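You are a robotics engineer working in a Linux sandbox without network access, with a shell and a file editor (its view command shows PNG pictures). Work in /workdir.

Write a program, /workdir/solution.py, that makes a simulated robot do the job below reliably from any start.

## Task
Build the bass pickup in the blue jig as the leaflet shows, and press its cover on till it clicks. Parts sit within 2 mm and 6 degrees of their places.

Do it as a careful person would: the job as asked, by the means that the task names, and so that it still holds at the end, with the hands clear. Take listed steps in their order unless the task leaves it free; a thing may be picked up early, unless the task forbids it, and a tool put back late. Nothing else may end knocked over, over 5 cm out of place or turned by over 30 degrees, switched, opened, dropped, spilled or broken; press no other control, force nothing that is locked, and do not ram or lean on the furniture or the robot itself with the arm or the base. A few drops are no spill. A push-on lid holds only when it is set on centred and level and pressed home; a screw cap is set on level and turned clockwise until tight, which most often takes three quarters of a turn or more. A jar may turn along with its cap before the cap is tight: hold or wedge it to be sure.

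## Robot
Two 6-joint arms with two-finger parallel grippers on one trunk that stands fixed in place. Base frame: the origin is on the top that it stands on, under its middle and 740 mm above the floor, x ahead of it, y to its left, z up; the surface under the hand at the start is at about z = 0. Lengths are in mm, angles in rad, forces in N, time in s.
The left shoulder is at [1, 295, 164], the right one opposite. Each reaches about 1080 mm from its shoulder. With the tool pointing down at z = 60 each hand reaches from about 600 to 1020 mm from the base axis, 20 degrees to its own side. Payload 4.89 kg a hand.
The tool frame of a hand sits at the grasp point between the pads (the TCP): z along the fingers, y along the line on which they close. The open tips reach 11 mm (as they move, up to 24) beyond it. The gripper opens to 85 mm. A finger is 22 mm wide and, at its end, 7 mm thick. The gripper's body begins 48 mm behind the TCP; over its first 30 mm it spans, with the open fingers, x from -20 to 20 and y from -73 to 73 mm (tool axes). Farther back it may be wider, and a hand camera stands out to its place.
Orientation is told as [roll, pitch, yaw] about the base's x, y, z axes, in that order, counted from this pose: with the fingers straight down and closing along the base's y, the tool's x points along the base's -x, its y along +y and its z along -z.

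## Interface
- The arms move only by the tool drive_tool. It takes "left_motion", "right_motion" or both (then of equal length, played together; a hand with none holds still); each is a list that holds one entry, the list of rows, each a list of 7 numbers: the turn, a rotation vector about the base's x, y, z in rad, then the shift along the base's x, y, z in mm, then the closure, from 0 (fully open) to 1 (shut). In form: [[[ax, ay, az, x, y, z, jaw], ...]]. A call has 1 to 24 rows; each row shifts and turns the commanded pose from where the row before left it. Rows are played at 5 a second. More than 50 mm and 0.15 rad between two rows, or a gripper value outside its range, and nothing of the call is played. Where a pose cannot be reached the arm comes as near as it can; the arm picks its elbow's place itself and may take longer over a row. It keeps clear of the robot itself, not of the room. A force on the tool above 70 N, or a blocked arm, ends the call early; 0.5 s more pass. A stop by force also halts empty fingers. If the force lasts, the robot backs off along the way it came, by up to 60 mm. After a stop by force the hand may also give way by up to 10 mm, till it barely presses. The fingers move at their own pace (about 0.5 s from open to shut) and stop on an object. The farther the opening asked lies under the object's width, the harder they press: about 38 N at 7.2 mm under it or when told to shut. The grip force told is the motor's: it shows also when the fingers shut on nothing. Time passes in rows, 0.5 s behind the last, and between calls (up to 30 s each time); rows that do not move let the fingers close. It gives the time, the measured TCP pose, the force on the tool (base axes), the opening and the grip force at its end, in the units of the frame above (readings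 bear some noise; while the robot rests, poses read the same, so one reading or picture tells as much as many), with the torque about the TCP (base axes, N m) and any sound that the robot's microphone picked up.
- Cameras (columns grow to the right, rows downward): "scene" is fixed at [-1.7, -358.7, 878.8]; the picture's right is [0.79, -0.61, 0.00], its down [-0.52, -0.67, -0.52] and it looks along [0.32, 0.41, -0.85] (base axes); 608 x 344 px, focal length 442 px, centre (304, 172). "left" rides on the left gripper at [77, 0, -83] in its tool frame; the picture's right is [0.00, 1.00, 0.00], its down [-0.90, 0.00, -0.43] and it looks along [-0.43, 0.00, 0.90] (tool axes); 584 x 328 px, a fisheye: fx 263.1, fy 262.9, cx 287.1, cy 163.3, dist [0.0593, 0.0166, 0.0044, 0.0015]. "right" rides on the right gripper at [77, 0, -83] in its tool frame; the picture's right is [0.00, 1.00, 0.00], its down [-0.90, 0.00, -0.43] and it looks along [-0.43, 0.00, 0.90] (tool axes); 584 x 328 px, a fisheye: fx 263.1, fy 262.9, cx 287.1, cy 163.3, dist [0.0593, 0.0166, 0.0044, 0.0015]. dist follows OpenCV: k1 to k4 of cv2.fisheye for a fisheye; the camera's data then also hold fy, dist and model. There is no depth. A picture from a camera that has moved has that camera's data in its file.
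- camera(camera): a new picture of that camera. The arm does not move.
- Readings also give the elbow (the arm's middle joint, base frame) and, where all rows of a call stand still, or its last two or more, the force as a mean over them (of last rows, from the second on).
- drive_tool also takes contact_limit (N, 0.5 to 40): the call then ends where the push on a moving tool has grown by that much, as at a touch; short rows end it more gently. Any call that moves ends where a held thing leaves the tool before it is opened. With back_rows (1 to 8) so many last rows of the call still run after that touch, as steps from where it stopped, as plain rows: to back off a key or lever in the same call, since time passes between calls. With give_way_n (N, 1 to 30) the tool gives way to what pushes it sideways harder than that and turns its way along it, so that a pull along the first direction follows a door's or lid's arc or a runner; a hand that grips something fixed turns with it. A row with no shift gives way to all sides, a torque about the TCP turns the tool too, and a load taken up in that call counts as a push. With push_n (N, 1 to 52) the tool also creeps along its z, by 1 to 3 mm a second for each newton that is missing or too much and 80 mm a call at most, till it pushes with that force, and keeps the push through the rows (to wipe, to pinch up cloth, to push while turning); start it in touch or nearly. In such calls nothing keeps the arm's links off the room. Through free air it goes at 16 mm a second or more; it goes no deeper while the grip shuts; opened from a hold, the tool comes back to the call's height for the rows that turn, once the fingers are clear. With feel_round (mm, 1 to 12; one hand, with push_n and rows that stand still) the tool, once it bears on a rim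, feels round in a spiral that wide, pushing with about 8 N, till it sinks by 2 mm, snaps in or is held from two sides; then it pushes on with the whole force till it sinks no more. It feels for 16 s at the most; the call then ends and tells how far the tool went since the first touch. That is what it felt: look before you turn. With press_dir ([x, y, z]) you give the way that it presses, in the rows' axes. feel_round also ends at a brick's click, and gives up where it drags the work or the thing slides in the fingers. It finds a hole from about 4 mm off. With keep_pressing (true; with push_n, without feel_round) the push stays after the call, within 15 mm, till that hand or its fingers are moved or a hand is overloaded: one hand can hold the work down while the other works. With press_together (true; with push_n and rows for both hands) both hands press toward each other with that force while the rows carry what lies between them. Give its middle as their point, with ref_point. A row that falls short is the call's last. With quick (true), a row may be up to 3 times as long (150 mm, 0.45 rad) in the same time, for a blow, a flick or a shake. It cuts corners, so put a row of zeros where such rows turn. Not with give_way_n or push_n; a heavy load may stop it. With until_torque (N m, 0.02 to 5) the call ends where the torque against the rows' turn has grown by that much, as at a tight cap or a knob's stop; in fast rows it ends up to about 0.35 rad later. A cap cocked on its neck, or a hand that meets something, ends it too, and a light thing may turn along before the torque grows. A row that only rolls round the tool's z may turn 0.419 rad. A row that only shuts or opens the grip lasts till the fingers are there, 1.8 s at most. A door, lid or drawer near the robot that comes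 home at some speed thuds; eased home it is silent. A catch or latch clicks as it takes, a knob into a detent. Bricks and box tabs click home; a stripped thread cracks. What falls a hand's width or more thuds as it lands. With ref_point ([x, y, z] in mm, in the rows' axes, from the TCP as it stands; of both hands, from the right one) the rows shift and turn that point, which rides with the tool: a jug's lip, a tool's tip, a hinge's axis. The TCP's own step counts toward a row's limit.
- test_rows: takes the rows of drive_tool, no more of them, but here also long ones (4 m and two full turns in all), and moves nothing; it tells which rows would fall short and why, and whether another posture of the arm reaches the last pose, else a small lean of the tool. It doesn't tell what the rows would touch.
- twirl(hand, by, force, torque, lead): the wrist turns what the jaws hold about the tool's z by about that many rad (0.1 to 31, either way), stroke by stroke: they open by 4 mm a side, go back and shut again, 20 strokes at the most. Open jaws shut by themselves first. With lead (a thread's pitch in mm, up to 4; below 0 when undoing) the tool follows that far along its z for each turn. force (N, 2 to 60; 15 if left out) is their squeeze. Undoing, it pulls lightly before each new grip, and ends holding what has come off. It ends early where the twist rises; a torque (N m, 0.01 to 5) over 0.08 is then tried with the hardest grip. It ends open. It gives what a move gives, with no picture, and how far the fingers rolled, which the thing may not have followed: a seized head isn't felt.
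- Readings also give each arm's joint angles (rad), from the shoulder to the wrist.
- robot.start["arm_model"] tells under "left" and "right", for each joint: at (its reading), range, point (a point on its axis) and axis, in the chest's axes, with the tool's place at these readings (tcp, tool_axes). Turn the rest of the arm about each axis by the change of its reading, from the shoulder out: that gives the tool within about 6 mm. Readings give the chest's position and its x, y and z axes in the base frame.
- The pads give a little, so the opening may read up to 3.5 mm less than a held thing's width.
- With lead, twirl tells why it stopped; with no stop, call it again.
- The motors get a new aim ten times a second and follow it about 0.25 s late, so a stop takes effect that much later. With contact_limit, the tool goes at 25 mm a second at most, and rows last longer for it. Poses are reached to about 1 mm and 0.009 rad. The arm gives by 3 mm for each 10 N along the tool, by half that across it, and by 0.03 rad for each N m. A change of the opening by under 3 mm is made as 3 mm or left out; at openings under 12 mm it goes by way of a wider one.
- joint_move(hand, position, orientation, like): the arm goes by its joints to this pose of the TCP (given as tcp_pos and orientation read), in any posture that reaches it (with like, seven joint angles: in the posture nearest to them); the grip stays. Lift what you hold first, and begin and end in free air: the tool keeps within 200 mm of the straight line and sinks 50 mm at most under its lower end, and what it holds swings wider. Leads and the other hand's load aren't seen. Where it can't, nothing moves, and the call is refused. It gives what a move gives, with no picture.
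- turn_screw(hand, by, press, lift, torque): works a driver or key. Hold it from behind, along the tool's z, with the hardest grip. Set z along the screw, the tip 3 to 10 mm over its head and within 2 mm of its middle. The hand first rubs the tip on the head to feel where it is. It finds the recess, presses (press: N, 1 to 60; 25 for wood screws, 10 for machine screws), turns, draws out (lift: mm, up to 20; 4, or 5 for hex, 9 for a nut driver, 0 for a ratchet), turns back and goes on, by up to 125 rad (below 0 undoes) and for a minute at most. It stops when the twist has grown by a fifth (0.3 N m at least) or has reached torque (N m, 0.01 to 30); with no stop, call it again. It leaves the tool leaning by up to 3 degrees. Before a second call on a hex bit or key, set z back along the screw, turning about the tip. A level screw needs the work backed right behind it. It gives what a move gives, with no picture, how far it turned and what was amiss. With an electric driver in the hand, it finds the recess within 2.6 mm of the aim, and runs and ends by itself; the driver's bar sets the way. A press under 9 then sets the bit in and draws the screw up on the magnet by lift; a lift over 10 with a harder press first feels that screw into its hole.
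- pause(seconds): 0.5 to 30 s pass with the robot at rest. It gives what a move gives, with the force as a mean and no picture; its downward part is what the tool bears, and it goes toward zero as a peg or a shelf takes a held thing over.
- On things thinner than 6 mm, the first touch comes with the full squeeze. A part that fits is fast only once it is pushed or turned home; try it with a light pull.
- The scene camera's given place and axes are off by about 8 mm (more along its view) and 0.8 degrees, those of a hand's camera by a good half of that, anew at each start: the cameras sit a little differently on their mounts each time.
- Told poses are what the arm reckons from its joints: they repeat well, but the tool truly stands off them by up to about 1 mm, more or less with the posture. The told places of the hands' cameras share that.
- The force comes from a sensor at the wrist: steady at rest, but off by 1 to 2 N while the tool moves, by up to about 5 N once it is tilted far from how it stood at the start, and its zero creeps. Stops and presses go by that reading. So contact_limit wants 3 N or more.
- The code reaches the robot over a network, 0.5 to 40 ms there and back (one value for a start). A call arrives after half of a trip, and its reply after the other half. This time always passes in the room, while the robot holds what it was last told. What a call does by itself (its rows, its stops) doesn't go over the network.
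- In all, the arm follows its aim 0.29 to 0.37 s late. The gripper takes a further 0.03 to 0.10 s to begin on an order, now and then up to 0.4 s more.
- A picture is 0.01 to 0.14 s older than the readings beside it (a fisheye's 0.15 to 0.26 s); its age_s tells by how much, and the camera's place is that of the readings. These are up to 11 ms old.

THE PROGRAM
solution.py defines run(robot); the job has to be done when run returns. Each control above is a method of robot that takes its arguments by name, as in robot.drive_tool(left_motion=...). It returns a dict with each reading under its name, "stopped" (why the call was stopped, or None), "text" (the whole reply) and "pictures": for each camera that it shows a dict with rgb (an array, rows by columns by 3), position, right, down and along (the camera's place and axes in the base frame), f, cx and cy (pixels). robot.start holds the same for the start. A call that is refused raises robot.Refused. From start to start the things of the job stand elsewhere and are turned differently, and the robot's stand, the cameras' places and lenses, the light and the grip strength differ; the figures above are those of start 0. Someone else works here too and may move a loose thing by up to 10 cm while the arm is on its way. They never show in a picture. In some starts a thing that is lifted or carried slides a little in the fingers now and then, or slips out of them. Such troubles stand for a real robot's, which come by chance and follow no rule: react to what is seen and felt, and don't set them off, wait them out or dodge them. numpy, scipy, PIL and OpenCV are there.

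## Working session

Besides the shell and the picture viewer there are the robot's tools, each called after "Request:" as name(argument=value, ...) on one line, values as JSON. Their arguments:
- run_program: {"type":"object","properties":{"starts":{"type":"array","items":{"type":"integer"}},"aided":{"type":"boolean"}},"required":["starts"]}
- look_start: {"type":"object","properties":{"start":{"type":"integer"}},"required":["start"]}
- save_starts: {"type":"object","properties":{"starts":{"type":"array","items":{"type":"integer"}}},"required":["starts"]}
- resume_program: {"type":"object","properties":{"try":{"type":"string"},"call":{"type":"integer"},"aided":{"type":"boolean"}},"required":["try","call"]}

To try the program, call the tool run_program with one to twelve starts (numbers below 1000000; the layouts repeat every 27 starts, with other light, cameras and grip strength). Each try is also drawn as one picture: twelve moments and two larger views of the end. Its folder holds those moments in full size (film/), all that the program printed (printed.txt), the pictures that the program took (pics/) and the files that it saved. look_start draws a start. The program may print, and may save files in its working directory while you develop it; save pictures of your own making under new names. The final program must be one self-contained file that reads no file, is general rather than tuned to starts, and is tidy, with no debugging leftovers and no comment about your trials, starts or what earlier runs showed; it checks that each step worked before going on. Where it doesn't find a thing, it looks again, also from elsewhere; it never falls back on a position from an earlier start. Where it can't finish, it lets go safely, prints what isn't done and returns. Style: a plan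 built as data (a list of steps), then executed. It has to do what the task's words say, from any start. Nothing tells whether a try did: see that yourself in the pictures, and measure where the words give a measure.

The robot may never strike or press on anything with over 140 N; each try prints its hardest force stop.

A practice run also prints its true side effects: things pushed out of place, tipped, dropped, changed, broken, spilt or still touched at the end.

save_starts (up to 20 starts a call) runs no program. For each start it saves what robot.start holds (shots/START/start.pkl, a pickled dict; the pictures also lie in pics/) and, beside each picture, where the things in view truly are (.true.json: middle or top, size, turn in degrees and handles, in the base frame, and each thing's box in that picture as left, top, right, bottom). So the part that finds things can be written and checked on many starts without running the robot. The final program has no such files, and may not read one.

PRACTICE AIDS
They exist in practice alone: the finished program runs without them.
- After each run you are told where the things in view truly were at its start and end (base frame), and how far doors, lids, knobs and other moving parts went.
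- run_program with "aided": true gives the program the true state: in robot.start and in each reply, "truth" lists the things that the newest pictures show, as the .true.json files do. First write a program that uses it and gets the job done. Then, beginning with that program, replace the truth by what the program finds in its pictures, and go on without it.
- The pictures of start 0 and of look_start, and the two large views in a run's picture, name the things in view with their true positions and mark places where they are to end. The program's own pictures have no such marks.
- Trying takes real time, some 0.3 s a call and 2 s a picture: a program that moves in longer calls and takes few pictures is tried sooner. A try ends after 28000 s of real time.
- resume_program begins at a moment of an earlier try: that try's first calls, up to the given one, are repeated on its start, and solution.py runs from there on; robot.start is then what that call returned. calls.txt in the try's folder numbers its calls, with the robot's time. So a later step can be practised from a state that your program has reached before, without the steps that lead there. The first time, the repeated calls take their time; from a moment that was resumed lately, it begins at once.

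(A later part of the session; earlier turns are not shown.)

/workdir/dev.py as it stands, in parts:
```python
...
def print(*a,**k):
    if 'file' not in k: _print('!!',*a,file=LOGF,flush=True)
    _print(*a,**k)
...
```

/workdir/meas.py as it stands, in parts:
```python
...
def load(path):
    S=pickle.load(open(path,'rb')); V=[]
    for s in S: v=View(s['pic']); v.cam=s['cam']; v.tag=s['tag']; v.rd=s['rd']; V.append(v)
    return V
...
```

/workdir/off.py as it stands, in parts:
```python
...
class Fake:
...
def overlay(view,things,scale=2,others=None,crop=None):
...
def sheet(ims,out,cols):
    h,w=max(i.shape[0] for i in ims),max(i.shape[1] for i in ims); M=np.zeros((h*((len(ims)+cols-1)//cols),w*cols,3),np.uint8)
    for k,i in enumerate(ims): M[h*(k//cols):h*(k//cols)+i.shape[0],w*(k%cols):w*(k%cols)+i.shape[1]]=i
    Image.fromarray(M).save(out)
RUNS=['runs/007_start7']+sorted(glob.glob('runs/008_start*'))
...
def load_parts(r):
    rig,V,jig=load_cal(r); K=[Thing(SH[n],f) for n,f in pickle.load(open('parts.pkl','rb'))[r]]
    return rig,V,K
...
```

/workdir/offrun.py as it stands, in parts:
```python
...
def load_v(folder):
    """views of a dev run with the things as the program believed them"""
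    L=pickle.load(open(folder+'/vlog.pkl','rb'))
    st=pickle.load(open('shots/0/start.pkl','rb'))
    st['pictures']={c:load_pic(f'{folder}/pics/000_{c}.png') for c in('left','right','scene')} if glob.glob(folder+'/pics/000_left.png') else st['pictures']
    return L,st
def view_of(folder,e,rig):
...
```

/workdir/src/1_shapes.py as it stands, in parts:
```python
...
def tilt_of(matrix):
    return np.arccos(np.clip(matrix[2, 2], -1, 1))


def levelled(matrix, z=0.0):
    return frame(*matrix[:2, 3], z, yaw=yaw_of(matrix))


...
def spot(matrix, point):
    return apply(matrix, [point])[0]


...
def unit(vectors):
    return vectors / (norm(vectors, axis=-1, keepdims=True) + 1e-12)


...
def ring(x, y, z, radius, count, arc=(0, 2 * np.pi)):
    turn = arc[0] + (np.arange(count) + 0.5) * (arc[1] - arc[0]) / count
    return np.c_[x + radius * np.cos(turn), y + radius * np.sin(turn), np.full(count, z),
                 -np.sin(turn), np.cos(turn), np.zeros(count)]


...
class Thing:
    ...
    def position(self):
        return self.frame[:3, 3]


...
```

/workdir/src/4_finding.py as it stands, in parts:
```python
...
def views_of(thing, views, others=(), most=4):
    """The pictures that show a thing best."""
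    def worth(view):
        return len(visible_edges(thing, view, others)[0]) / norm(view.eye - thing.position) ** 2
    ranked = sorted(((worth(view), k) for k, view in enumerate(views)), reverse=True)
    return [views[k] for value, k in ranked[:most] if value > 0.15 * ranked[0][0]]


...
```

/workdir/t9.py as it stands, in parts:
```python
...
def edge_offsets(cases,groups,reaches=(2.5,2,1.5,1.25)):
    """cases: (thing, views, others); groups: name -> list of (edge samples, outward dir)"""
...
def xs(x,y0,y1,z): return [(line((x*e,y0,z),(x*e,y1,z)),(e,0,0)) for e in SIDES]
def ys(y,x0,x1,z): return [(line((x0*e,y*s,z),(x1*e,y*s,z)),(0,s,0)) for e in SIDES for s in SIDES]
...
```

```bash
cd /workdir && cat runs/011_start0/printed.txt; grep -v "^   #" runs/011_start0/log.txt | cut -c1-200 | grep -v "^   [a-z]" | grep -v "^ grasp\|^ confirm" | awk '/sight/{s=$0; next} {if(s&&/insert/)print s; s=""; print}' | cut -c1-175; tail -14 runs/011_start0/log.txt | cut -c1-250
```

```text
 inspect True [ 291.31   19.86   10.62    0.     26.59 -104.53]
 inspect True [  62.81 -203.49    9.5     0.      0.      0.  ]
mount [ 2.65  2.74  2.24 -0.03  0.1   0.04]
== 0 baseplate after call 78 t=125.5 cpu=35
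 sight #92 grip [ -0.61   0.35 -17.56   0.23   0.7   -0.22] ag 1.0 jig [310.33 135.96  -0.19   0.    -0.03 -89.96] 0.81 off seat [   0.66    1.21   12.45   -0.34    0.2  -179.
 insert True (0, 0) err [-0.02 -0.   -0.28] [-0.28  0.38 -0.2 ] lowest 0.0
 seat #100 True [-0.01  0.47 -0.    0.   -0.    0.08] 1.0
== 1 far spacer after call 100 t=154.9 cpu=36
 sight #114 grip [ -0.17   0.48 -26.91  -0.11   1.91   0.03] ag 0.94 jig [310.37 135.77  -0.39  -0.03  -0.03 -89.98] 0.92 off seat [   0.03    0.96   24.59   -0.14    0.77 -17
 insert True (0, 0) err [ 0.07 -0.11  0.79] [-0.02  0.05 -0.03] lowest 0.0
 seat #122 True [-0.04  0.28  0.   -0.    0.   -0.  ] 0.96
== 2 near spacer after call 122 t=184.1 cpu=37
 sight #136 grip [  0.32   0.55 -26.12  -0.08   0.48  -0.18] ag 0.94 jig [310.39 135.93   0.03  -0.05  -0.03 -89.98] 0.93 off seat [  -0.07    0.07   24.4    -0.22   -0.33 -17
 insert False (0, 0) err [-0.69  0.25 16.04] [ 0.27  0.17 -0.26] lowest 5.0
 sight #143 grip [  0.32   0.55 -26.26  -0.13   0.64  -0.12] ag 0.96 jig [310.42 135.88   0.02  -0.05  -0.03 -90.03] 0.94 off seat [  -0.31    0.33   24.63    0.06    0.24 -17
 insert True (0, 0) err [-0.48 -0.3   5.42] [0.05 0.21 0.09] lowest 5.0
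 seat #152 True [ 0.1  -0.48 -0.    0.    0.    0.13] 0.93
== 3 far magnet after call 152 t=222.4 cpu=38
 sight #166 grip [  0.54   0.35 -27.16   0.04  -1.07  -0.18] ag 0.89 jig [310.43 135.66  -0.14  -0.03  -0.02 -89.98] 0.85 off seat [ -0.85   0.99  12.35  -0.25  -0.99 179.99]
 insert True (0, 0) err [0.38 0.29 4.18] [0.23 0.11 0.01] lowest 4.0
 seat #174 True [ 0. -0. -0. -0.  0. -0.] 0.79
== 4 near magnet after call 174 t=248.1 cpu=40
 sight #188 grip [ -0.2    0.48 -27.73   0.     0.5    0.02] ag 0.92 jig [310.31 135.91   0.01  -0.03  -0.03 -89.97] 0.92 off seat [  -0.35    1.23   12.5    -0.25    0.22 -17
 insert True (0, 0) err [-0.09 -0.53  3.16] [-0.14  0.19 -0.01] lowest 3.5
 seat #196 True [ 0.  0. -0. -0.  0. -0.] 1.0
== 5 far coil after call 196 t=274.2 cpu=42
 sight #210 grip [ -0.77   0.47 -31.87  -0.     0.8    0.06] ag 0.86 jig [310.47 135.66  -0.52  -0.01  -0.04 -89.99] 0.94 off seat [  -0.06    1.2    19.2    -0.29    1.18 -17
 insert True (0, 0) err [-0.34 -0.44  4.64] [-0.01  0.25 -0.07] lowest 0.0
 seat #220 True [-0.86  0.44  0.   -0.   -0.    0.14] 0.64
== 6 near coil after call 220 t=305.4 cpu=43
 sight #234 grip [ -0.54   0.41 -31.5    0.03   0.23   0.02] ag 0.87 jig [310.26 135.89  -0.15   0.01  -0.03 -89.92] 0.87 off seat [  0.44   0.63  18.82  -0.16  -0.15 179.87]
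 insert False (0, 0) err [ 0.32 -0.4   9.95] [-0.2   0.03  0.4 ] lowest 6.5
 sight #241 grip [ -0.57   0.43 -31.51   0.02   0.3    0.05] ag 0.85 jig [310.51 136.12  -0.08   0.02  -0.05 -89.95] 0.86 off seat [ -0.21   0.47  18.34  -0.28  -0.03 179.9 ]
 insert False (0, 0) err [ 0.81 -0.81  9.86] [-0.26  0.13  0.45] lowest 6.5
 sight #248 grip [ -0.52   0.41 -31.54   0.01   0.21   0.03] ag 0.87 jig [310.46 136.06  -0.12  -0.01  -0.03 -89.96] 0.85 off seat [  0.16   0.42  18.42  -0.39  -0.   179.86]
 insert True (0.8, 0) err [ 1.11 -0.26  6.67] [ 0.11  0.29 -0.09] lowest 6.5
 seat #258 True [-0.23  0.13  0.   -0.    0.    0.17] 0.98
== 7 far pole piece 1 after call 258 t=354.7 cpu=46
 sight #278 grip [  0.67   0.24 -29.55  -0.01   2.66  -0.  ] ag 0.47 jig [310.77 134.68  -0.2   -0.01  -0.04 -89.95] 0.76 off seat [-0.26  0.85 18.75 -0.37  1.47 -0.  ]
 insert True (0, 0) err [0.02 0.12 0.83] [0.11 0.17 0.05] lowest 0.0
 seat #286 True [-0.  0.  0.  0.  0. -0.] [0.36 0.  ]
== 8 far pole piece 2 after call 286 t=392.2 cpu=50
 sight #300 grip [  0.6    0.25 -28.56  -0.03  -0.7    0.  ] ag 0.51 jig [310.86 134.7    0.12   0.01   0.01 -89.85] 0.71 off seat [-0.26 -0.51 19.18 -0.03 -0.08 -0.25]
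 insert True (0, 0) err [-0.57  0.15  0.11] [-0.04 -0.31 -0.23] lowest 0.0
 seat #311 True [ 0.  0.  0.  0.  0. -0.] [ 0.3 -2. ]
== 9 far pole piece 3 after call 311 t=425.3 cpu=54
 sight #325 grip [  0.56   0.3  -28.35  -0.03  -0.87   0.  ] ag 0.55 jig [310.72 134.72   0.14   0.04   0.04 -89.85] 0.83 off seat [-1.01 -0.17 18.83 -0.01 -0.41 -0.21]
 insert True (0, 0) err [0.15 0.36 1.3 ] [-0.19  0.06  0.26] lowest 0.5
 seat #333 True [0. 0. 0. 0. 0. 0.] [ 0.41 -2.  ]
== 10 far pole piece 4 after call 333 t=454.4 cpu=57
 sight #347 grip [  0.47   0.38 -29.03  -0.02  -1.29   0.  ] ag 0.59 jig [310.78 134.45   0.05   0.01   0.   -89.9 ] 0.88 off seat [ 0.09  0.38 19.2  -0.27 -0.23 -0.1 ]
 insert True (0, 0) err [-0.56  0.22  0.41] [-0.03  0.02 -0.09] lowest 0.0
 seat #357 True [ 0. -0.  0.  0.  0. -0.] [ 0.32 -2.  ]
== 11 far pole piece 5 after call 357 t=486.7 cpu=61
 sight #371 grip [  0.78   0.39 -28.36  -0.06  -0.98   0.  ] ag 0.55 jig [310.72 134.88   0.12  -0.05   0.09 -89.97] 0.02 off seat [-0.17  0.09 19.44 -0.02 -0.29 -0.09]
 insert True (0, 0) err [-0.14 -0.3   0.47] [-0.12  0.14 -0.06] lowest 0.5
 seat #380 True [ 0.  0.  0.  0.  0. -0.] [ 0.42 -2.  ]
== 12 near pole piece 1 after call 380 t=518.0 cpu=64
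 sight #394 grip [ -0.26   0.57 -28.94  -0.01   9.91   0.  ] ag 0.66 jig [310.67 133.78  -0.41  -0.05  -0.06 -89.99] 0.93 off seat [-0.94 -0.08 18.6  -0.04 -0.32 -0.15]
 insert True (0, 0) err [-0.64 -0.22  1.59] [-0.13  0.18  0.36] lowest 1.5
 seat #402 True [-0.  0.  0. -0.  0.  0.] [ 0.41 -1.  ]
== 13 near pole piece 2 after call 402 t=549.0 cpu=68
 sight #416 grip [  0.53   0.59 -28.42   0.03   2.01   0.  ] ag 0.63 jig [310.56 134.65  -0.29  -0.06   0.03 -90.01] 0.62 off seat [-1.15  0.14 19.1   0.17  0.99 -0.25]
 insert True (0, 0) err [-0.69  0.27  1.08] [ 0.09 -0.19 -0.21] lowest 0.5
 seat #424 True [ 0.  0.  0.  0.  0. -0.] [ 0.37 -2.  ]
== 14 near pole piece 3 after call 424 t=578.2 cpu=70
 sight #438 grip [  1.13   0.4  -28.73  -0.02  -0.99   0.  ] ag 0.47 jig [310.63 134.87  -0.29  -0.07   0.03 -90.07] 0.94 off seat [-0.23 -0.47 18.2   0.07 -0.69  0.  ]
 insert True (0, 0) err [-0.99  0.46  0.93] [-0.36 -0.22 -0.38] lowest 0.0
 seat #446 True [ 0.  0.  0.  0.  0. -0.] [ 0.4 -2. ]
== 15 near pole piece 4 after call 446 t=609.3 cpu=74
 sight #460 grip [  0.05   0.53 -28.45  -0.01  11.47  -0.  ] ag 0.5 jig [310.5  134.7   -0.2   -0.05  -0.02 -90.06] 0.63 off seat [ 0.05  0.45 18.6  -0.01  1.47 -0.76]
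 insert True (0, 0) err [-0.21 -0.18  3.41] [-0.25 -0.15 -0.05] lowest 3.5
 seat #468 True [-0.  0.  0. -0.  0.  0.] [ 0.44 -1.  ]
== 16 near pole piece 5 after call 468 t=640.1 cpu=77
 sight #488 grip [  0.63   0.42 -28.51  -0.01  13.15  -0.  ] ag 0.79 jig [310.52 136.54  -0.26   0.05   0.04 -90.15] 0.72 off seat [  0.21   1.13  20.06   0.15   1.12 179.46]
 insert False (0, 0) err [-0.62 -0.22 14.38] [ 0.04 -0.1   0.04] lowest 3.0
 sight #495 grip [  0.57   0.36 -28.46  -0.01  13.41  -0.  ] ag 0.79 jig [310.68 136.62  -0.     0.03   0.02 -90.19] 0.85 off seat [  0.34   1.    19.3    0.16   0.57 179.51]
 insert False (0, 0) err [ 0.17  0.65 14.07] [-0.27 -0.26  0.17] lowest 3.0
 sight #502 grip [  0.55   0.31 -28.43  -0.02  13.46  -0.  ] ag 0.68 jig [310.78 136.77  -0.11  -0.03   0.03 -90.11] 0.77 off seat [ -0.25   0.38  18.47  -0.     0.44 179.53]
 insert True (0.8, 0) err [0.96 0.11 3.81] [-0.16  0.08 -0.41] lowest 3.0
 seat #510 True [ 0.  0.  0.  0.  0. -0.] [0.4 0. ]
== 17 cover after call 510 t=700.1 cpu=83
 sight #524 grip [ -0.44   0.55 -36.45   0.11  -0.27  -0.  ] ag 0.66 jig [310.39 136.11  -0.41  -0.    -0.   -89.98] 0.74 off seat [ -1.62   0.77  12.14  -0.01  -0.26 179.65]
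 insert True (0, 0) err [-0.08 -0.21  2.46] [-0.01 -0.16 -0.29] lowest 0.0
 seat #536 True [-0.8  -0.21  0.    0.    0.    0.08] 0.89
 sight #524 grip [ -0.44   0.55 -36.45   0.11  -0.27  -0.  ] ag 0.66 jig [310.39 136.11  -0.41  -0.    -0.   -89.98] 0.74 off seat [ -1.62   0.77  12.14  -0.01  -0.26 179.65]
   #525 r n3 d [-0.29 -1.58 -1.46] co=4.0 -> [311.8 135.9  77.1] [  -7    6 1574] F [ 0.4 -0.3  1.6] w 56.4  
   #526 r n3 d [-0.29 -0.18 -2.16] co=4.0 -> [311.3 135.4  75.2] [   7    7 1574] F [-0.1 -0.8  0.4] w 56.4  
   #527 r n12 d [  0.21   0.32 -10.26] co=4.0 -> [311.1 135.4  70.4] [  -5    5 1566] F [-0.1 -0.8  0.4] w 56.4 STOP 
   #528 r n6 d [ 0.    0.   -5.46] co=5 -> [311.2 135.6  68.9] [  -2    2 1565] F [ 0.5 -0.1  1. ] w 56.4 STOP 
   #529 r n4 d [ 0.    0.   -3.96] co=8 -> [311.3 135.8  68.9] [  -2    2 1565] F [ 0.3 -0.2  1.4] w 56.4 STOP 
 insert True (0, 0) err [-0.08 -0.21  2.46] [-0.01 -0.16 -0.29] lowest 0.0
   #530 r n11 d [  0.   0. -16.] co=36.0 -> [311.  136.2  64.7] [  -2   -1 1567] F [-6.7 -4.4 30.2] w 56.4  ['heard: snap']
   #531 r n6 d [0.   0.   8.85]  -> [311.  136.2  64.8] [  -2   -3 1567] F [-3.4 -0.2 10.6] w 56.4  
   #532 r n2 d [0. 0. 0.]  -> [311.  136.2  64.8] [  -2   -3 1567] F [-0.1  0.1  0.7] w 64.8  
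   #533 r n3 d [ 0.   -0.04 10.  ]  -> [311.5 135.3  71.2] [  -3    5 1568] F [ 0.2 -0.2  0.2] w 64.8  
   #534 r n1 d [ 0.  0. 18.]  -> [311.1 134.9  88.7] [  -3    4 1568] F [-0.6 -1.   0.1] w 64.8  
   #535 r n3 d [ 0.  0. 20.]  -> [311.6 135.6 108.9] [  -3    4 1568] F [-0.2 -0.7  0.4] w 85.1  
 seat #536 True [-0.8  -0.21  0.    0.    0.    0.08] 0.89
```

View /workdir/runs/011_start0/film.png

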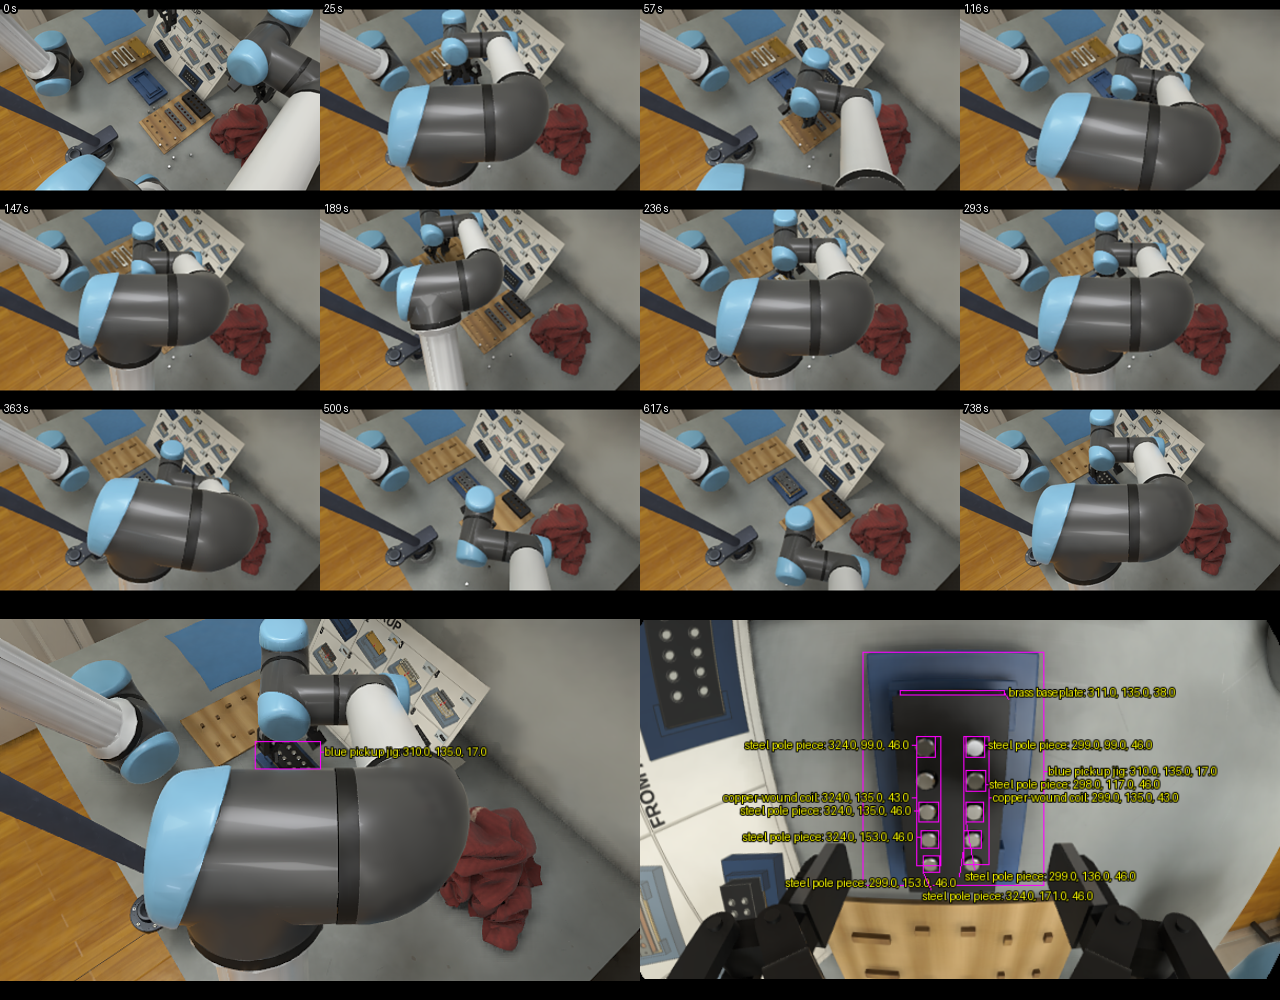

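```bash
cd /workdir && sed -n '/== 5 far/,/== 7 far/p' runs/011_start0/log.txt | grep -A9 "sight #210\|sight #248" | cut -c1-150; cat > t11.py <<'E'
from offrun import *
d=sys.argv[1]; calls=[int(c) for c in sys.argv[2].split(',')]; h=int(sys.argv[3]) if len(sys.argv)>3 else 50; sc=int(sys.argv[4]) if len(sys.argv)>4 else 4
L,st=load_v(d); rig=Rig(Fake(pickle.load(open('shots/0/start.pkl','rb'))))
ims=[]
for e in L:
    if e['call'] in calls:
        v,T=view_of(d,e,rig); held=[t for t in T if t.held]
        c=(held or [T[0]])[0].position if e['tag']!='confirm' else spot(v.hand,(0,0,-70))
        if e['tag']=='seat': c=c+[0,0,45]
        ims.append(overlay(v,T,sc,crop=(c,h)))
sheet(ims,'v/a.png',min(3,len(ims)))
E
python t11.py runs/011_start0 300,438,502,311,241,524 50 4
```

```text
 sight #210 grip [ -0.77   0.47 -31.87  -0.     0.8    0.06] ag 0.86 jig [310.47 135.66  -0.52  -0.01  -0.04 -89.99] 0.94 off seat [  -0.06    1.2    
   #211 r n3 d [-0.46 -0.85 -2.94] co=4.0 -> [324.2 136.2  83.5] [   0  -12 1569] F [-0.6 -0.3 -0.1] w 23.9  
   #212 r n2 d [ 0.04  0.05 -1.74] co=4.0 -> [324.5 136.2  82.4] [   0  -12 1569] F [ 0.1 -0.8  0.4] w 23.9  
   #213 r n18 d [ -0.26   0.05 -16.14] co=4.0 -> [323.9 136.6  75.1] [   0  -12 1569] F [-0.9 -0.8  0.1] w 23.9 STOP 
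   #214 r n9 d [ 0.    0.   -8.84] co=5 -> [324.  136.6  74.3] [   0  -10 1569] F [-0.6 -0.1  1.9] w 23.9 STOP 
   #215 r n9 d [ 0.    0.   -8.04] co=8 -> [323.8 136.6  72.4] [   0   -9 1569] F [-0.3 -0.7  2.2] w 23.9 STOP 
 insert True (0, 0) err [-0.34 -0.44  4.64] [-0.01  0.25 -0.07] lowest 0.0
   #216 r n2 d [0. 0. 0.]  -> [323.9 136.5  72.4] [   7  -14 1569] F [0.  0.  0.3] w 32.5  
   #217 r n3 d [ 0.03 -0.18 10.  ]  -> [324.3 135.9  82.3] [   7  -14 1569] F [-0.5 -0.5  0.4] w 32.5  
   #218 r n1 d [ 0.  0. 18.]  -> [324.4 136.1  99.9] [   7  -14 1569] F [ 0.5 -0.2 -0.8] w 32.5  
--
 sight #248 grip [ -0.52   0.41 -31.54   0.01   0.21   0.03] ag 0.87 jig [310.46 136.06  -0.12  -0.01  -0.03 -89.96] 0.85 off seat [  0.16   0.42  18.
   #249 r n3 d [ 0.06 -0.69 -2.37] co=4.0 -> [298.7 136.7  83.8] [  -3   -3 1569] F [-0.4 -0.2 -0.7] w 23.9  
   #250 r n3 d [ 0.36 -0.79 -1.97] co=4.0 -> [299.2 134.8  81.8] [   4   -9 1578] F [-0.5 -0.8 -0.3] w 23.9  
   #251 r n9 d [-0.14  1.11 -7.47] co=4.0 -> [298.9 135.4  78. ] [   2    2 1569] F [1.1 0.6 0.9] w 23.9 STOP 
   #252 r n4 d [ 0.    0.   -3.73] co=5 -> [298.8 135.4  78. ] [   2    2 1569] F [0.4 0.3 1.5] w 23.9 STOP 
   #253 r n4 d [ 0.    0.   -3.68] co=8 -> [298.8 135.6  74.5] [   2    2 1569] F [ 0.3 -0.1 -0.5] w 23.9  
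 insert True (0.8, 0) err [ 1.11 -0.26  6.67] [ 0.11  0.29 -0.09] lowest 6.5
   #254 r n2 d [0. 0. 0.]  -> [298.7 135.6  74.2] [   2    2 1569] F [0.  0.  0.1] w 32.5  
   #255 r n3 d [ 0.04 -0.01 10.  ]  -> [298.6 135.4  84.2] [   2    2 1569] F [ 0.  -0.7  0.1] w 32.5  
   #256 r n1 d [ 0.  0. 18.]  -> [298.7 135.7 102.4] [   2    2 1569] F [-0.1 -1.   0.2] w 32.5  
```

View /workdir/v/a.png

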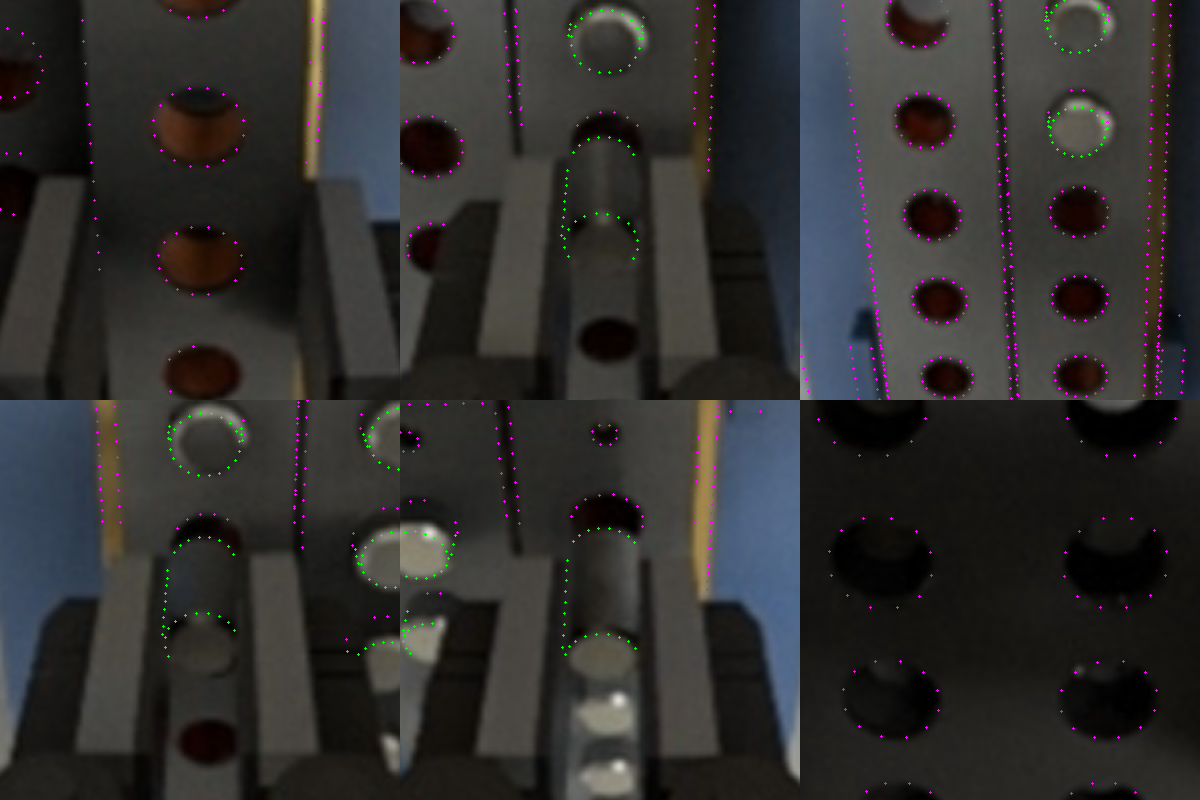

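```bash
cd /workdir && cat > t12.py <<'E'
import re,sys,numpy as np
np.set_printoptions(suppress=True,precision=2,linewidth=160)
R=[]
for f in sys.argv[1:]:
  for l in open(f):
    m=re.match(r'\s+#(\d+) r n(\d+) d \[(.*?)\] (.*?)-> \[(.*?)\] \[(.*?)\] F \[(.*?)\] w (\S+) ?(.*)',l)
    if m: R.append(dict(k=int(m[1]),n=int(m[2]),d=np.array(m[3].split(),float),co='co' in m[4],p=np.array(m[5].split(),float),o=np.array(m[6].split(),float),F=np.array(m[7].split(),float),stop='STOP' in m[9] or 'stopped' in m[9]))
# n = told - commanded within stretches without stops
seqs=[];cur=[];c=None
for r in R:
    if c is None: c=r['p'].copy(); cur=[]; continue
    c=c+r['d']
    if r['stop']: seqs.append(cur); c=None; continue
    r['e']=r['p']-c; cur.append(r)
seqs.append(cur)
for name,test in (('fast->creep',lambda a,b:not a['co'] and b['co']),('creep->creep',lambda a,b:a['co'] and b['co']),('fast->fast',lambda a,b:not a['co'] and not b['co'] and abs(b['d']).max()>5)):
    D=[];X=[]
    for s in seqs:
        if len(s)<6: continue
        m=np.mean([r['e'] for r in s if abs(r['F']).max()<2.5],0)
        for a,b in zip(s,s[1:]):
            if test(a,b) and abs(b['F']).max()<2 and abs(a['F']).max()<2: X.append(np.r_[a['e']-m,b['e']-m,b['d']])
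    X=np.array(X); print(name,len(X),'sd a',X[:,:3].std(0),'sd b',X[:,3:6].std(0),'mean a',X[:,:3].mean(0),'mean b',X[:,3:6].mean(0),'sd diff',(X[:,3:6]-X[:,:3]).std(0),'corr',np.array([np.corrcoef(X[:,i],X[:,3+i])[0,1] for i in range(3)]))
E
python t12.py runs/011_start0/log.txt runs/010_start0/log.txt 2>&1 | tail -4
cat > t13.py <<'E'
from t9 import *
def rings(xys,z,r,n=16): return [(E,E[:,:3]*[1,1,0]-[x,y,0]) for x,y in xys for E in [ring(x,y,z,r,n)]]
def rings(xys,z,r,n=16): return [(E,unit(E[:,:3]*[1,1,0]-[x,y,0])) for x,y in xys for E in [ring(x,y,z,r,n)]]
C={s:[] for s in (PLATE,SPACER,MAGNET,COIL,COVER)}
for r in RUNS:
    rig,V,K=load_parts(r)
    for t in K:
        if t.shape in C and tilt_of(t.frame)<.02:
            foot={COIL:8,COVER:8}.get(t.shape,15)
            if abs(t.position[2]-foot)<2.5:
                t.frame=levelled(t.frame,foot); vs=views_of(t,V,K,5); fit([t],vs,(2,2,1e-3,1e-5,1e-5,.02),K); C[t.shape].append((t,vs,K))
print({s.name:len(c) for s,c in C.items()})
print('plate'); edge_offsets(C[PLATE],{'x':xs(62,-25,25,2),'y':ys(29,0,58,2)})
print('spacer'); edge_offsets(C[SPACER],{'x':xs(57,-11,11,6),'y':ys(12,0,55,6),'slot x':xs(44.6,-6,6,6),'slot y':ys(6.5,0,43,6),'pin':rings([(-51,0),(51,0)],6,1.85)})
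print('magnet'); edge_offsets(C[MAGNET],{'x':xs(44,-6,6,6),'y':ys(6,0,43,6)})
print('coil'); edge_offsets(C[COIL],{'x':xs(57,-11,11,13),'y':ys(12,0,55,13),'holes':rings([(x,0) for x in POLE_XS],13,4.96),'pin':rings([(-51,0),(51,0)],13,1.66)})
print('cover'); edge_offsets(C[COVER],{'x':xs(61.2,-24,24,22),'y':ys(28.3,0,57,22),'holes':rings([(x,y) for x in POLE_XS for y in(-12.5,12.5)],22,5.6)})
E
python t13.py
```

```text
  File "/workdir/t12.py", line 7, in <module>
    if m: R.append(dict(k=int(m[1]),n=int(m[2]),d=np.array(m[3].split(),float),co='co' in m[4],p=np.array(m[5].split(),float),o=np.array(m[6].split(),float),F=np.array(m[7].split(),float),stop='STOP' in m[9] or 'stopped' in m[9]))
                                                                                                                                ~~~~~~~~^^^^^^^^^^^^^^^^^^^^
ValueError: could not convert string to float: '0.0,'
{'baseplate': 9, 'spacer': 22, 'magnet': 20, 'coil': 22, 'cover': 11}
plate
x                      out +0.10 up -0.38  n=1460 sd [0.04 0.08]
y                      out +0.09 up -0.04  n=3642 sd [0.02 0.05]
spacer
x                      out +0.10 up -0.16  n=1869 sd [0.03 0.06]
y                      out +0.11 up -0.68  n=9091 sd [0.01 0.05]
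slot x                 out -0.12 up +0.10  n=1050 sd [0.04 0.07]
slot y                 out -0.11 up -0.21  n=7117 sd [0.01 0.05]
pin                    out -0.20 up -0.21  n=3356 sd [0.02 0.05]
magnet
x                      out -0.05 up -0.09  n=945 sd [0.04 0.06]
y                      out -0.22 up -0.22  n=6697 sd [0.01 0.04]
coil
x                      out +0.10 up -0.63  n=1809 sd [0.03 0.08]
y                      out +0.04 up -0.98  n=9194 sd [0.01 0.03]
holes                  out -0.16 up -0.67  n=8530 sd [0.01 0.03]
pin                    out -0.12 up -0.67  n=3289 sd [0.02 0.05]
cover
x                      out +0.04 up -0.04  n=1735 sd [0.03 0.07]
y                      out +0.03 up -0.16  n=4469 sd [0.02 0.03]
holes                  out -0.15 up +0.02  n=7925 sd [0.01 0.03]
```

```bash
cd /workdir && python t12.py runs/011_start0/log.txt; sed -n '/== 8 far/,/== 9 far/p' runs/011_start0/log.txt | cut -c1-130;  sed -n '/== 16 near/,/== 17/p' runs/011_start0/log.txt | cut -c1-130 | head -32
```

```text
fast->creep 36 sd a [0.7  0.51 0.44] sd b [0.69 0.44 0.46] mean a [ 0.13 -0.05  0.18] mean b [ 0.19 -0.06  0.09] sd diff [0.45 0.38 0.38] corr [0.79 0.68 0.64]
creep->creep 42 sd a [0.63 0.41 0.41] sd b [0.59 0.35 0.45] mean a [ 0.11 -0.05  0.02] mean b [0.18 0.05 0.02] sd diff [0.38 0.43 0.42] corr [0.81 0.39 0.51]
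fast->fast 176 sd a [0.71 0.53 0.47] sd b [0.74 0.51 0.48] mean a [-0.13 -0.01 -0.07] mean b [-0.11 -0.02 -0.02] sd diff [0.43 0.37 0.42] corr [0.83 0.75 0.62]
== 8 far pole piece 2 after call 286 t=392.2 cpu=50
   #288 r n6 d [ -56.78 -146.25  -40.61]  -> [267.1  27.   82.9] [   -2     3 -1965] F [0.9 0.1 0.3] w 20.7  
 grasp right at [267.16  27.19   9.5    0.     0.     0.  ] cost 1.7 [ 267.16   27.19   38.4     0.      0.   -112.5 ] 20.5 False
 confirm #289 pole piece True [267.49  27.36   9.5    0.     0.     0.  ] 0.55
   #290 r n1 d [ -0.06   0.38 -19.9 ]  -> [267.   27.4  63.4] [   -2     3 -1963] F [-0.1 -0.4  1.7] w 20.7  
   #291 r n5 d [  0.09   0.13 -18.  ] co=5 -> [267.4  27.4  45.2] [   -2     3 -1963] F [0.  0.  0.6] w 20.7  
   #292 r n6 d [-0.31  0.13 -6.8 ] co=4.0 -> [267.   28.   37.9] [    2    -4 -1963] F [ 0.2 -0.6  1.1] w 20.7  
   #293 r n1 d [0. 0. 0.]  -> [267.1  28.   38.1] [    2    -4 -1963] F [ 0.1 -0.6  1.5] w 9.7  
   #294 r n3 d [0. 0. 8.]  -> [266.8  27.7  46.1] [    2    -4 -1963] F [-0.6  0.4 -0.4] w 9.7  
   #295 r n3 d [ 0.  0. 32.]  -> [266.7  27.9  78.4] [    2    -4 -1963] F [-0.5 -0.6  0.3] w 9.7  
   #297 r n7 d [ 57.   125.67  36.96]  -> [323.2 153.2 115.8] [    2    -4 -1571] F [ 0.6 -0.5  0.5] w 9.7  
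 sight #298 grip [  0.44   0.32 -28.58  -0.02  -0.22   0.  ] ag 0.28 jig [310.84 134.82   0.07  -0.     0.01 -89.89] 0.83 off seat
   #299 r n6 d [  0.35   0.32 -21.83]  -> [323.6 153.7  94. ] [    0     9 -1571] F [0.2 0.1 0.5] w 9.7  
 sight #300 grip [  0.6    0.25 -28.56  -0.03  -0.7    0.  ] ag 0.51 jig [310.86 134.7    0.12   0.01   0.01 -89.85] 0.71 off seat
   #301 r n3 d [ 0.55 -0.07 -2.91] co=4.0 -> [324.2 153.4  90.3] [    0     8 -1562] F [-1.1  0.2  1.1] w 9.7  
   #302 r n2 d [-0.05  0.23 -1.21] co=4.0 -> [325.  154.3  89.1] [    0     9 -1571] F [-0.1  0.1  0.9] w 9.7  
   #303 r n18 d [ -0.85  -0.67 -16.01] co=4.0 -> [324.5 154.4  87.2] [    0     7 -1571] F [-1.   0.1  1.6] w 9.7 STOP 
   #304 r n15 d [  0.     0.   -14.14] co=5 -> [324.3 154.3  87. ] [    0     7 -1571] F [-1.2 -0.3  2. ] w 9.7 STOP 
   #305 r n14 d [  0.     0.   -13.91] co=8 -> [324.3 154.2  74.7] [    0     7 -1571] F [-0.2 -0.9  3.9] w 9.7  
 insert True (0, 0) err [-0.57  0.15  0.11] [-0.04 -0.31 -0.23] lowest 0.0
   #306 r n1 d [0.   0.   0.88]  -> [324.3 154.2  74.7] [    0     7 -1571] F [-0.3 -0.8  3.8] w 9.7  
   #307 r n2 d [0. 0. 0.]  -> [324.2 154.   74.2] [   -2    14 -1571] F [ 0.1 -0.2  1.9] w 18.1  
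   #308 r n3 d [-0.02 -0.12 10.  ]  -> [324.2 154.   83.8] [   -2    14 -1571] F [-0.1 -0.6  0.5] w 18.1  
   #309 r n1 d [ 0.  0. 18.]  -> [324.1 153.9 101.7] [   -2    14 -1571] F [-0.3 -0.2  0.6] w 18.1  
   #310 r n3 d [ 0.  0. 20.]  -> [324.1 154.  121.6] [   -2    14 -1571] F [-1.1 -0.1  0.5] w 85.1  
 seat #311 True [ 0.  0.  0.  0.  0. -0.] [ 0.3 -2. ]
== 9 far pole piece 3 after call 311 t=425.3 cpu=54
== 16 near pole piece 5 after call 468 t=640.1 cpu=77
   #470 r n14 d [-235.46 -314.5   -43.04]  -> [  63.4 -189.6   82.5] [    2  -194 -1583] F [-0.8 -1.3  1. ] w 20.3  
 grasp right at [  62.81 -203.49    9.5     0.      0.      0.  ] cost 1.9 [  62.81 -198.64   37.71    0.    -11.46  -90.  ] 20.5 
 confirm #471 pole piece True [  64.66 -202.99    9.5     0.      0.      0.  ] 0.62
   #472 r n1 d [  1.3   -3.49 -19.74]  -> [  64.3 -193.6   62.5] [    2  -194 -1582] F [ 0.1 -1.   0.5] w 20.3  
   #473 r n5 d [ -0.06  -3.15 -17.93] co=5 -> [  64.2 -196.9   44.9] [   -2  -199 -1568] F [-0.2 -1.1  0.8] w 20.3  
   #474 r n6 d [ 0.04 -1.24 -7.19] co=4.0 -> [  64.3 -196.8   37.3] [   -2  -201 -1568] F [-1.  -1.5  0.4] w 20.3  
   #475 r n1 d [0. 0. 0.]  -> [  64.3 -196.8   37.4] [   -2  -201 -1568] F [-0.8 -1.2  0.7] w 9.1  
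   #476 r n3 d [0. 0. 8.]  -> [  64.5 -197.5   45.8] [   -2  -201 -1568] F [-0.5 -1.3 -0.2] w 9.1  
   #477 r n3 d [ 0.  0. 32.]  -> [  64.4 -197.6   77.6] [   -2  -199 -1568] F [-0.2 -0.7 -0.1] w 9.1  
   #479 r n17 d [233.96 302.65  37.09]  -> [298.7 105.3 114.9] [   -2  -196 -1583] F [ 0.4 -1.8 -0.1] w 9.1  
 sight #480 grip [  0.75   0.42 -28.57  -0.01  12.38  -0.  ] ag 0.67 jig [310.36 134.67  -0.27   0.02   0.   -90.12] 0.31 off seat
   #482 r n17 d [70.39 29.89 85.27]  -> [369.2 135.  200.5] [  2 256  -9] F [-0.6  0.5  0.4] w 9.1  
   #485 r n17 d [-69.54 -42.61 -85.36]  -> [300.6  93.9 115. ] [   5 -211 1562] F [0.  0.2 0.3] w 9.1  
 sight #486 grip [  0.88   0.44 -28.58  -0.01  12.47  -0.  ] ag 0.86 jig [310.6  135.73   0.05   0.02  -0.   -90.19] 0.44 off seat
   #487 r n6 d [ -0.68   0.39 -22.04]  -> [299.6  93.9  93.5] [   5 -211 1553] F [0.7 0.  0.7] w 9.1  
 sight #488 grip [  0.63   0.42 -28.51  -0.01  13.15  -0.  ] ag 0.79 jig [310.52 136.54  -0.26   0.05   0.04 -90.15] 0.72 off seat
   #489 r n3 d [-0.97 -0.21 -3.78] co=4.0 -> [298.8  93.1  89.9] [  -7 -225 1565] F [0.7 0.1 0.7] w 9.1  
   #490 r n3 d [-0.17  0.59 -2.18] co=4.0 -> [298.3  94.3  87.6] [   0 -232 1564] F [0.6 1.1 2.8] w 9.1  
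   #491 r n13 d [  0.33  -0.61 -11.38] co=4.0 -> [298.3  94.2  87.6] [   0 -230 1564] F [0.5 0.9 2.6] w 9.1 STOP 
   #492 r n11 d [  0.     0.   -10.83] co=5 -> [298.4  94.2  87.6] [   0 -230 1564] F [0.7 0.6 2.4] w 9.1 STOP 
   #493 r n11 d [  0.     0.   -10.83] co=8 -> [298.4  94.3  87.6] [   0 -232 1564] F [0.6 1.1 2.8] w 9.1 STOP 
 insert False (0, 0) err [-0.62 -0.22 14.38] [ 0.04 -0.1   0.04] lowest 3.0
   #494 r n3 d [0.59 0.01 5.17]  -> [299.3  93.6  92.6] [   5 -225 1554] F [-0.1  0.2 -0.4] w 9.1  
 sight #495 grip [  0.57   0.36 -28.46  -0.01  13.41  -0.  ] ag 0.79 jig [310.68 136.62  -0.     0.03   0.02 -90.19] 0.85 off seat
   #496 r n3 d [-0.64 -0.02 -2.68] co=4.0 -> [298.2  94.1  89.8] [   0 -232 1564] F [-0.2  0.6 -0.2] w 9.1  
   #497 r n3 d [ 0.46 -0.52 -1.88] co=4.0 -> [299.2  93.5  88.2] [  -5 -237 1566] F [-0.1  0.5  0.5] w 9.1  
   #498 r n13 d [ -0.54   0.08 -11.78] co=4.0 -> [299.3  93.4  87.5] [  -5 -239 1566] F [0.2 0.8 1.6] w 9.1 STOP 
   #499 r n12 d [  0.    0.  -11.1] co=5 -> [299.3  93.4  87.5] [  -5 -239 1566] F [0.2 0.9 1.6] w 9.1 STOP 
   #500 r n12 d [  0.     0.   -11.08] co=8 -> [299.3  93.4  87.5] [  -5 -239 1566] F [0.3 0.9 2. ] w 9.1 STOP 
 insert False (0, 0) err [ 0.17  0.65 14.07] [-0.27 -0.26  0.17] lowest 3.0
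   #501 r n3 d [-0.04  0.3   4.92]  -> [298.5  93.9  91.8] [   3 -228 1557] F [0.5 0.7 0. ] w 9.1  
```

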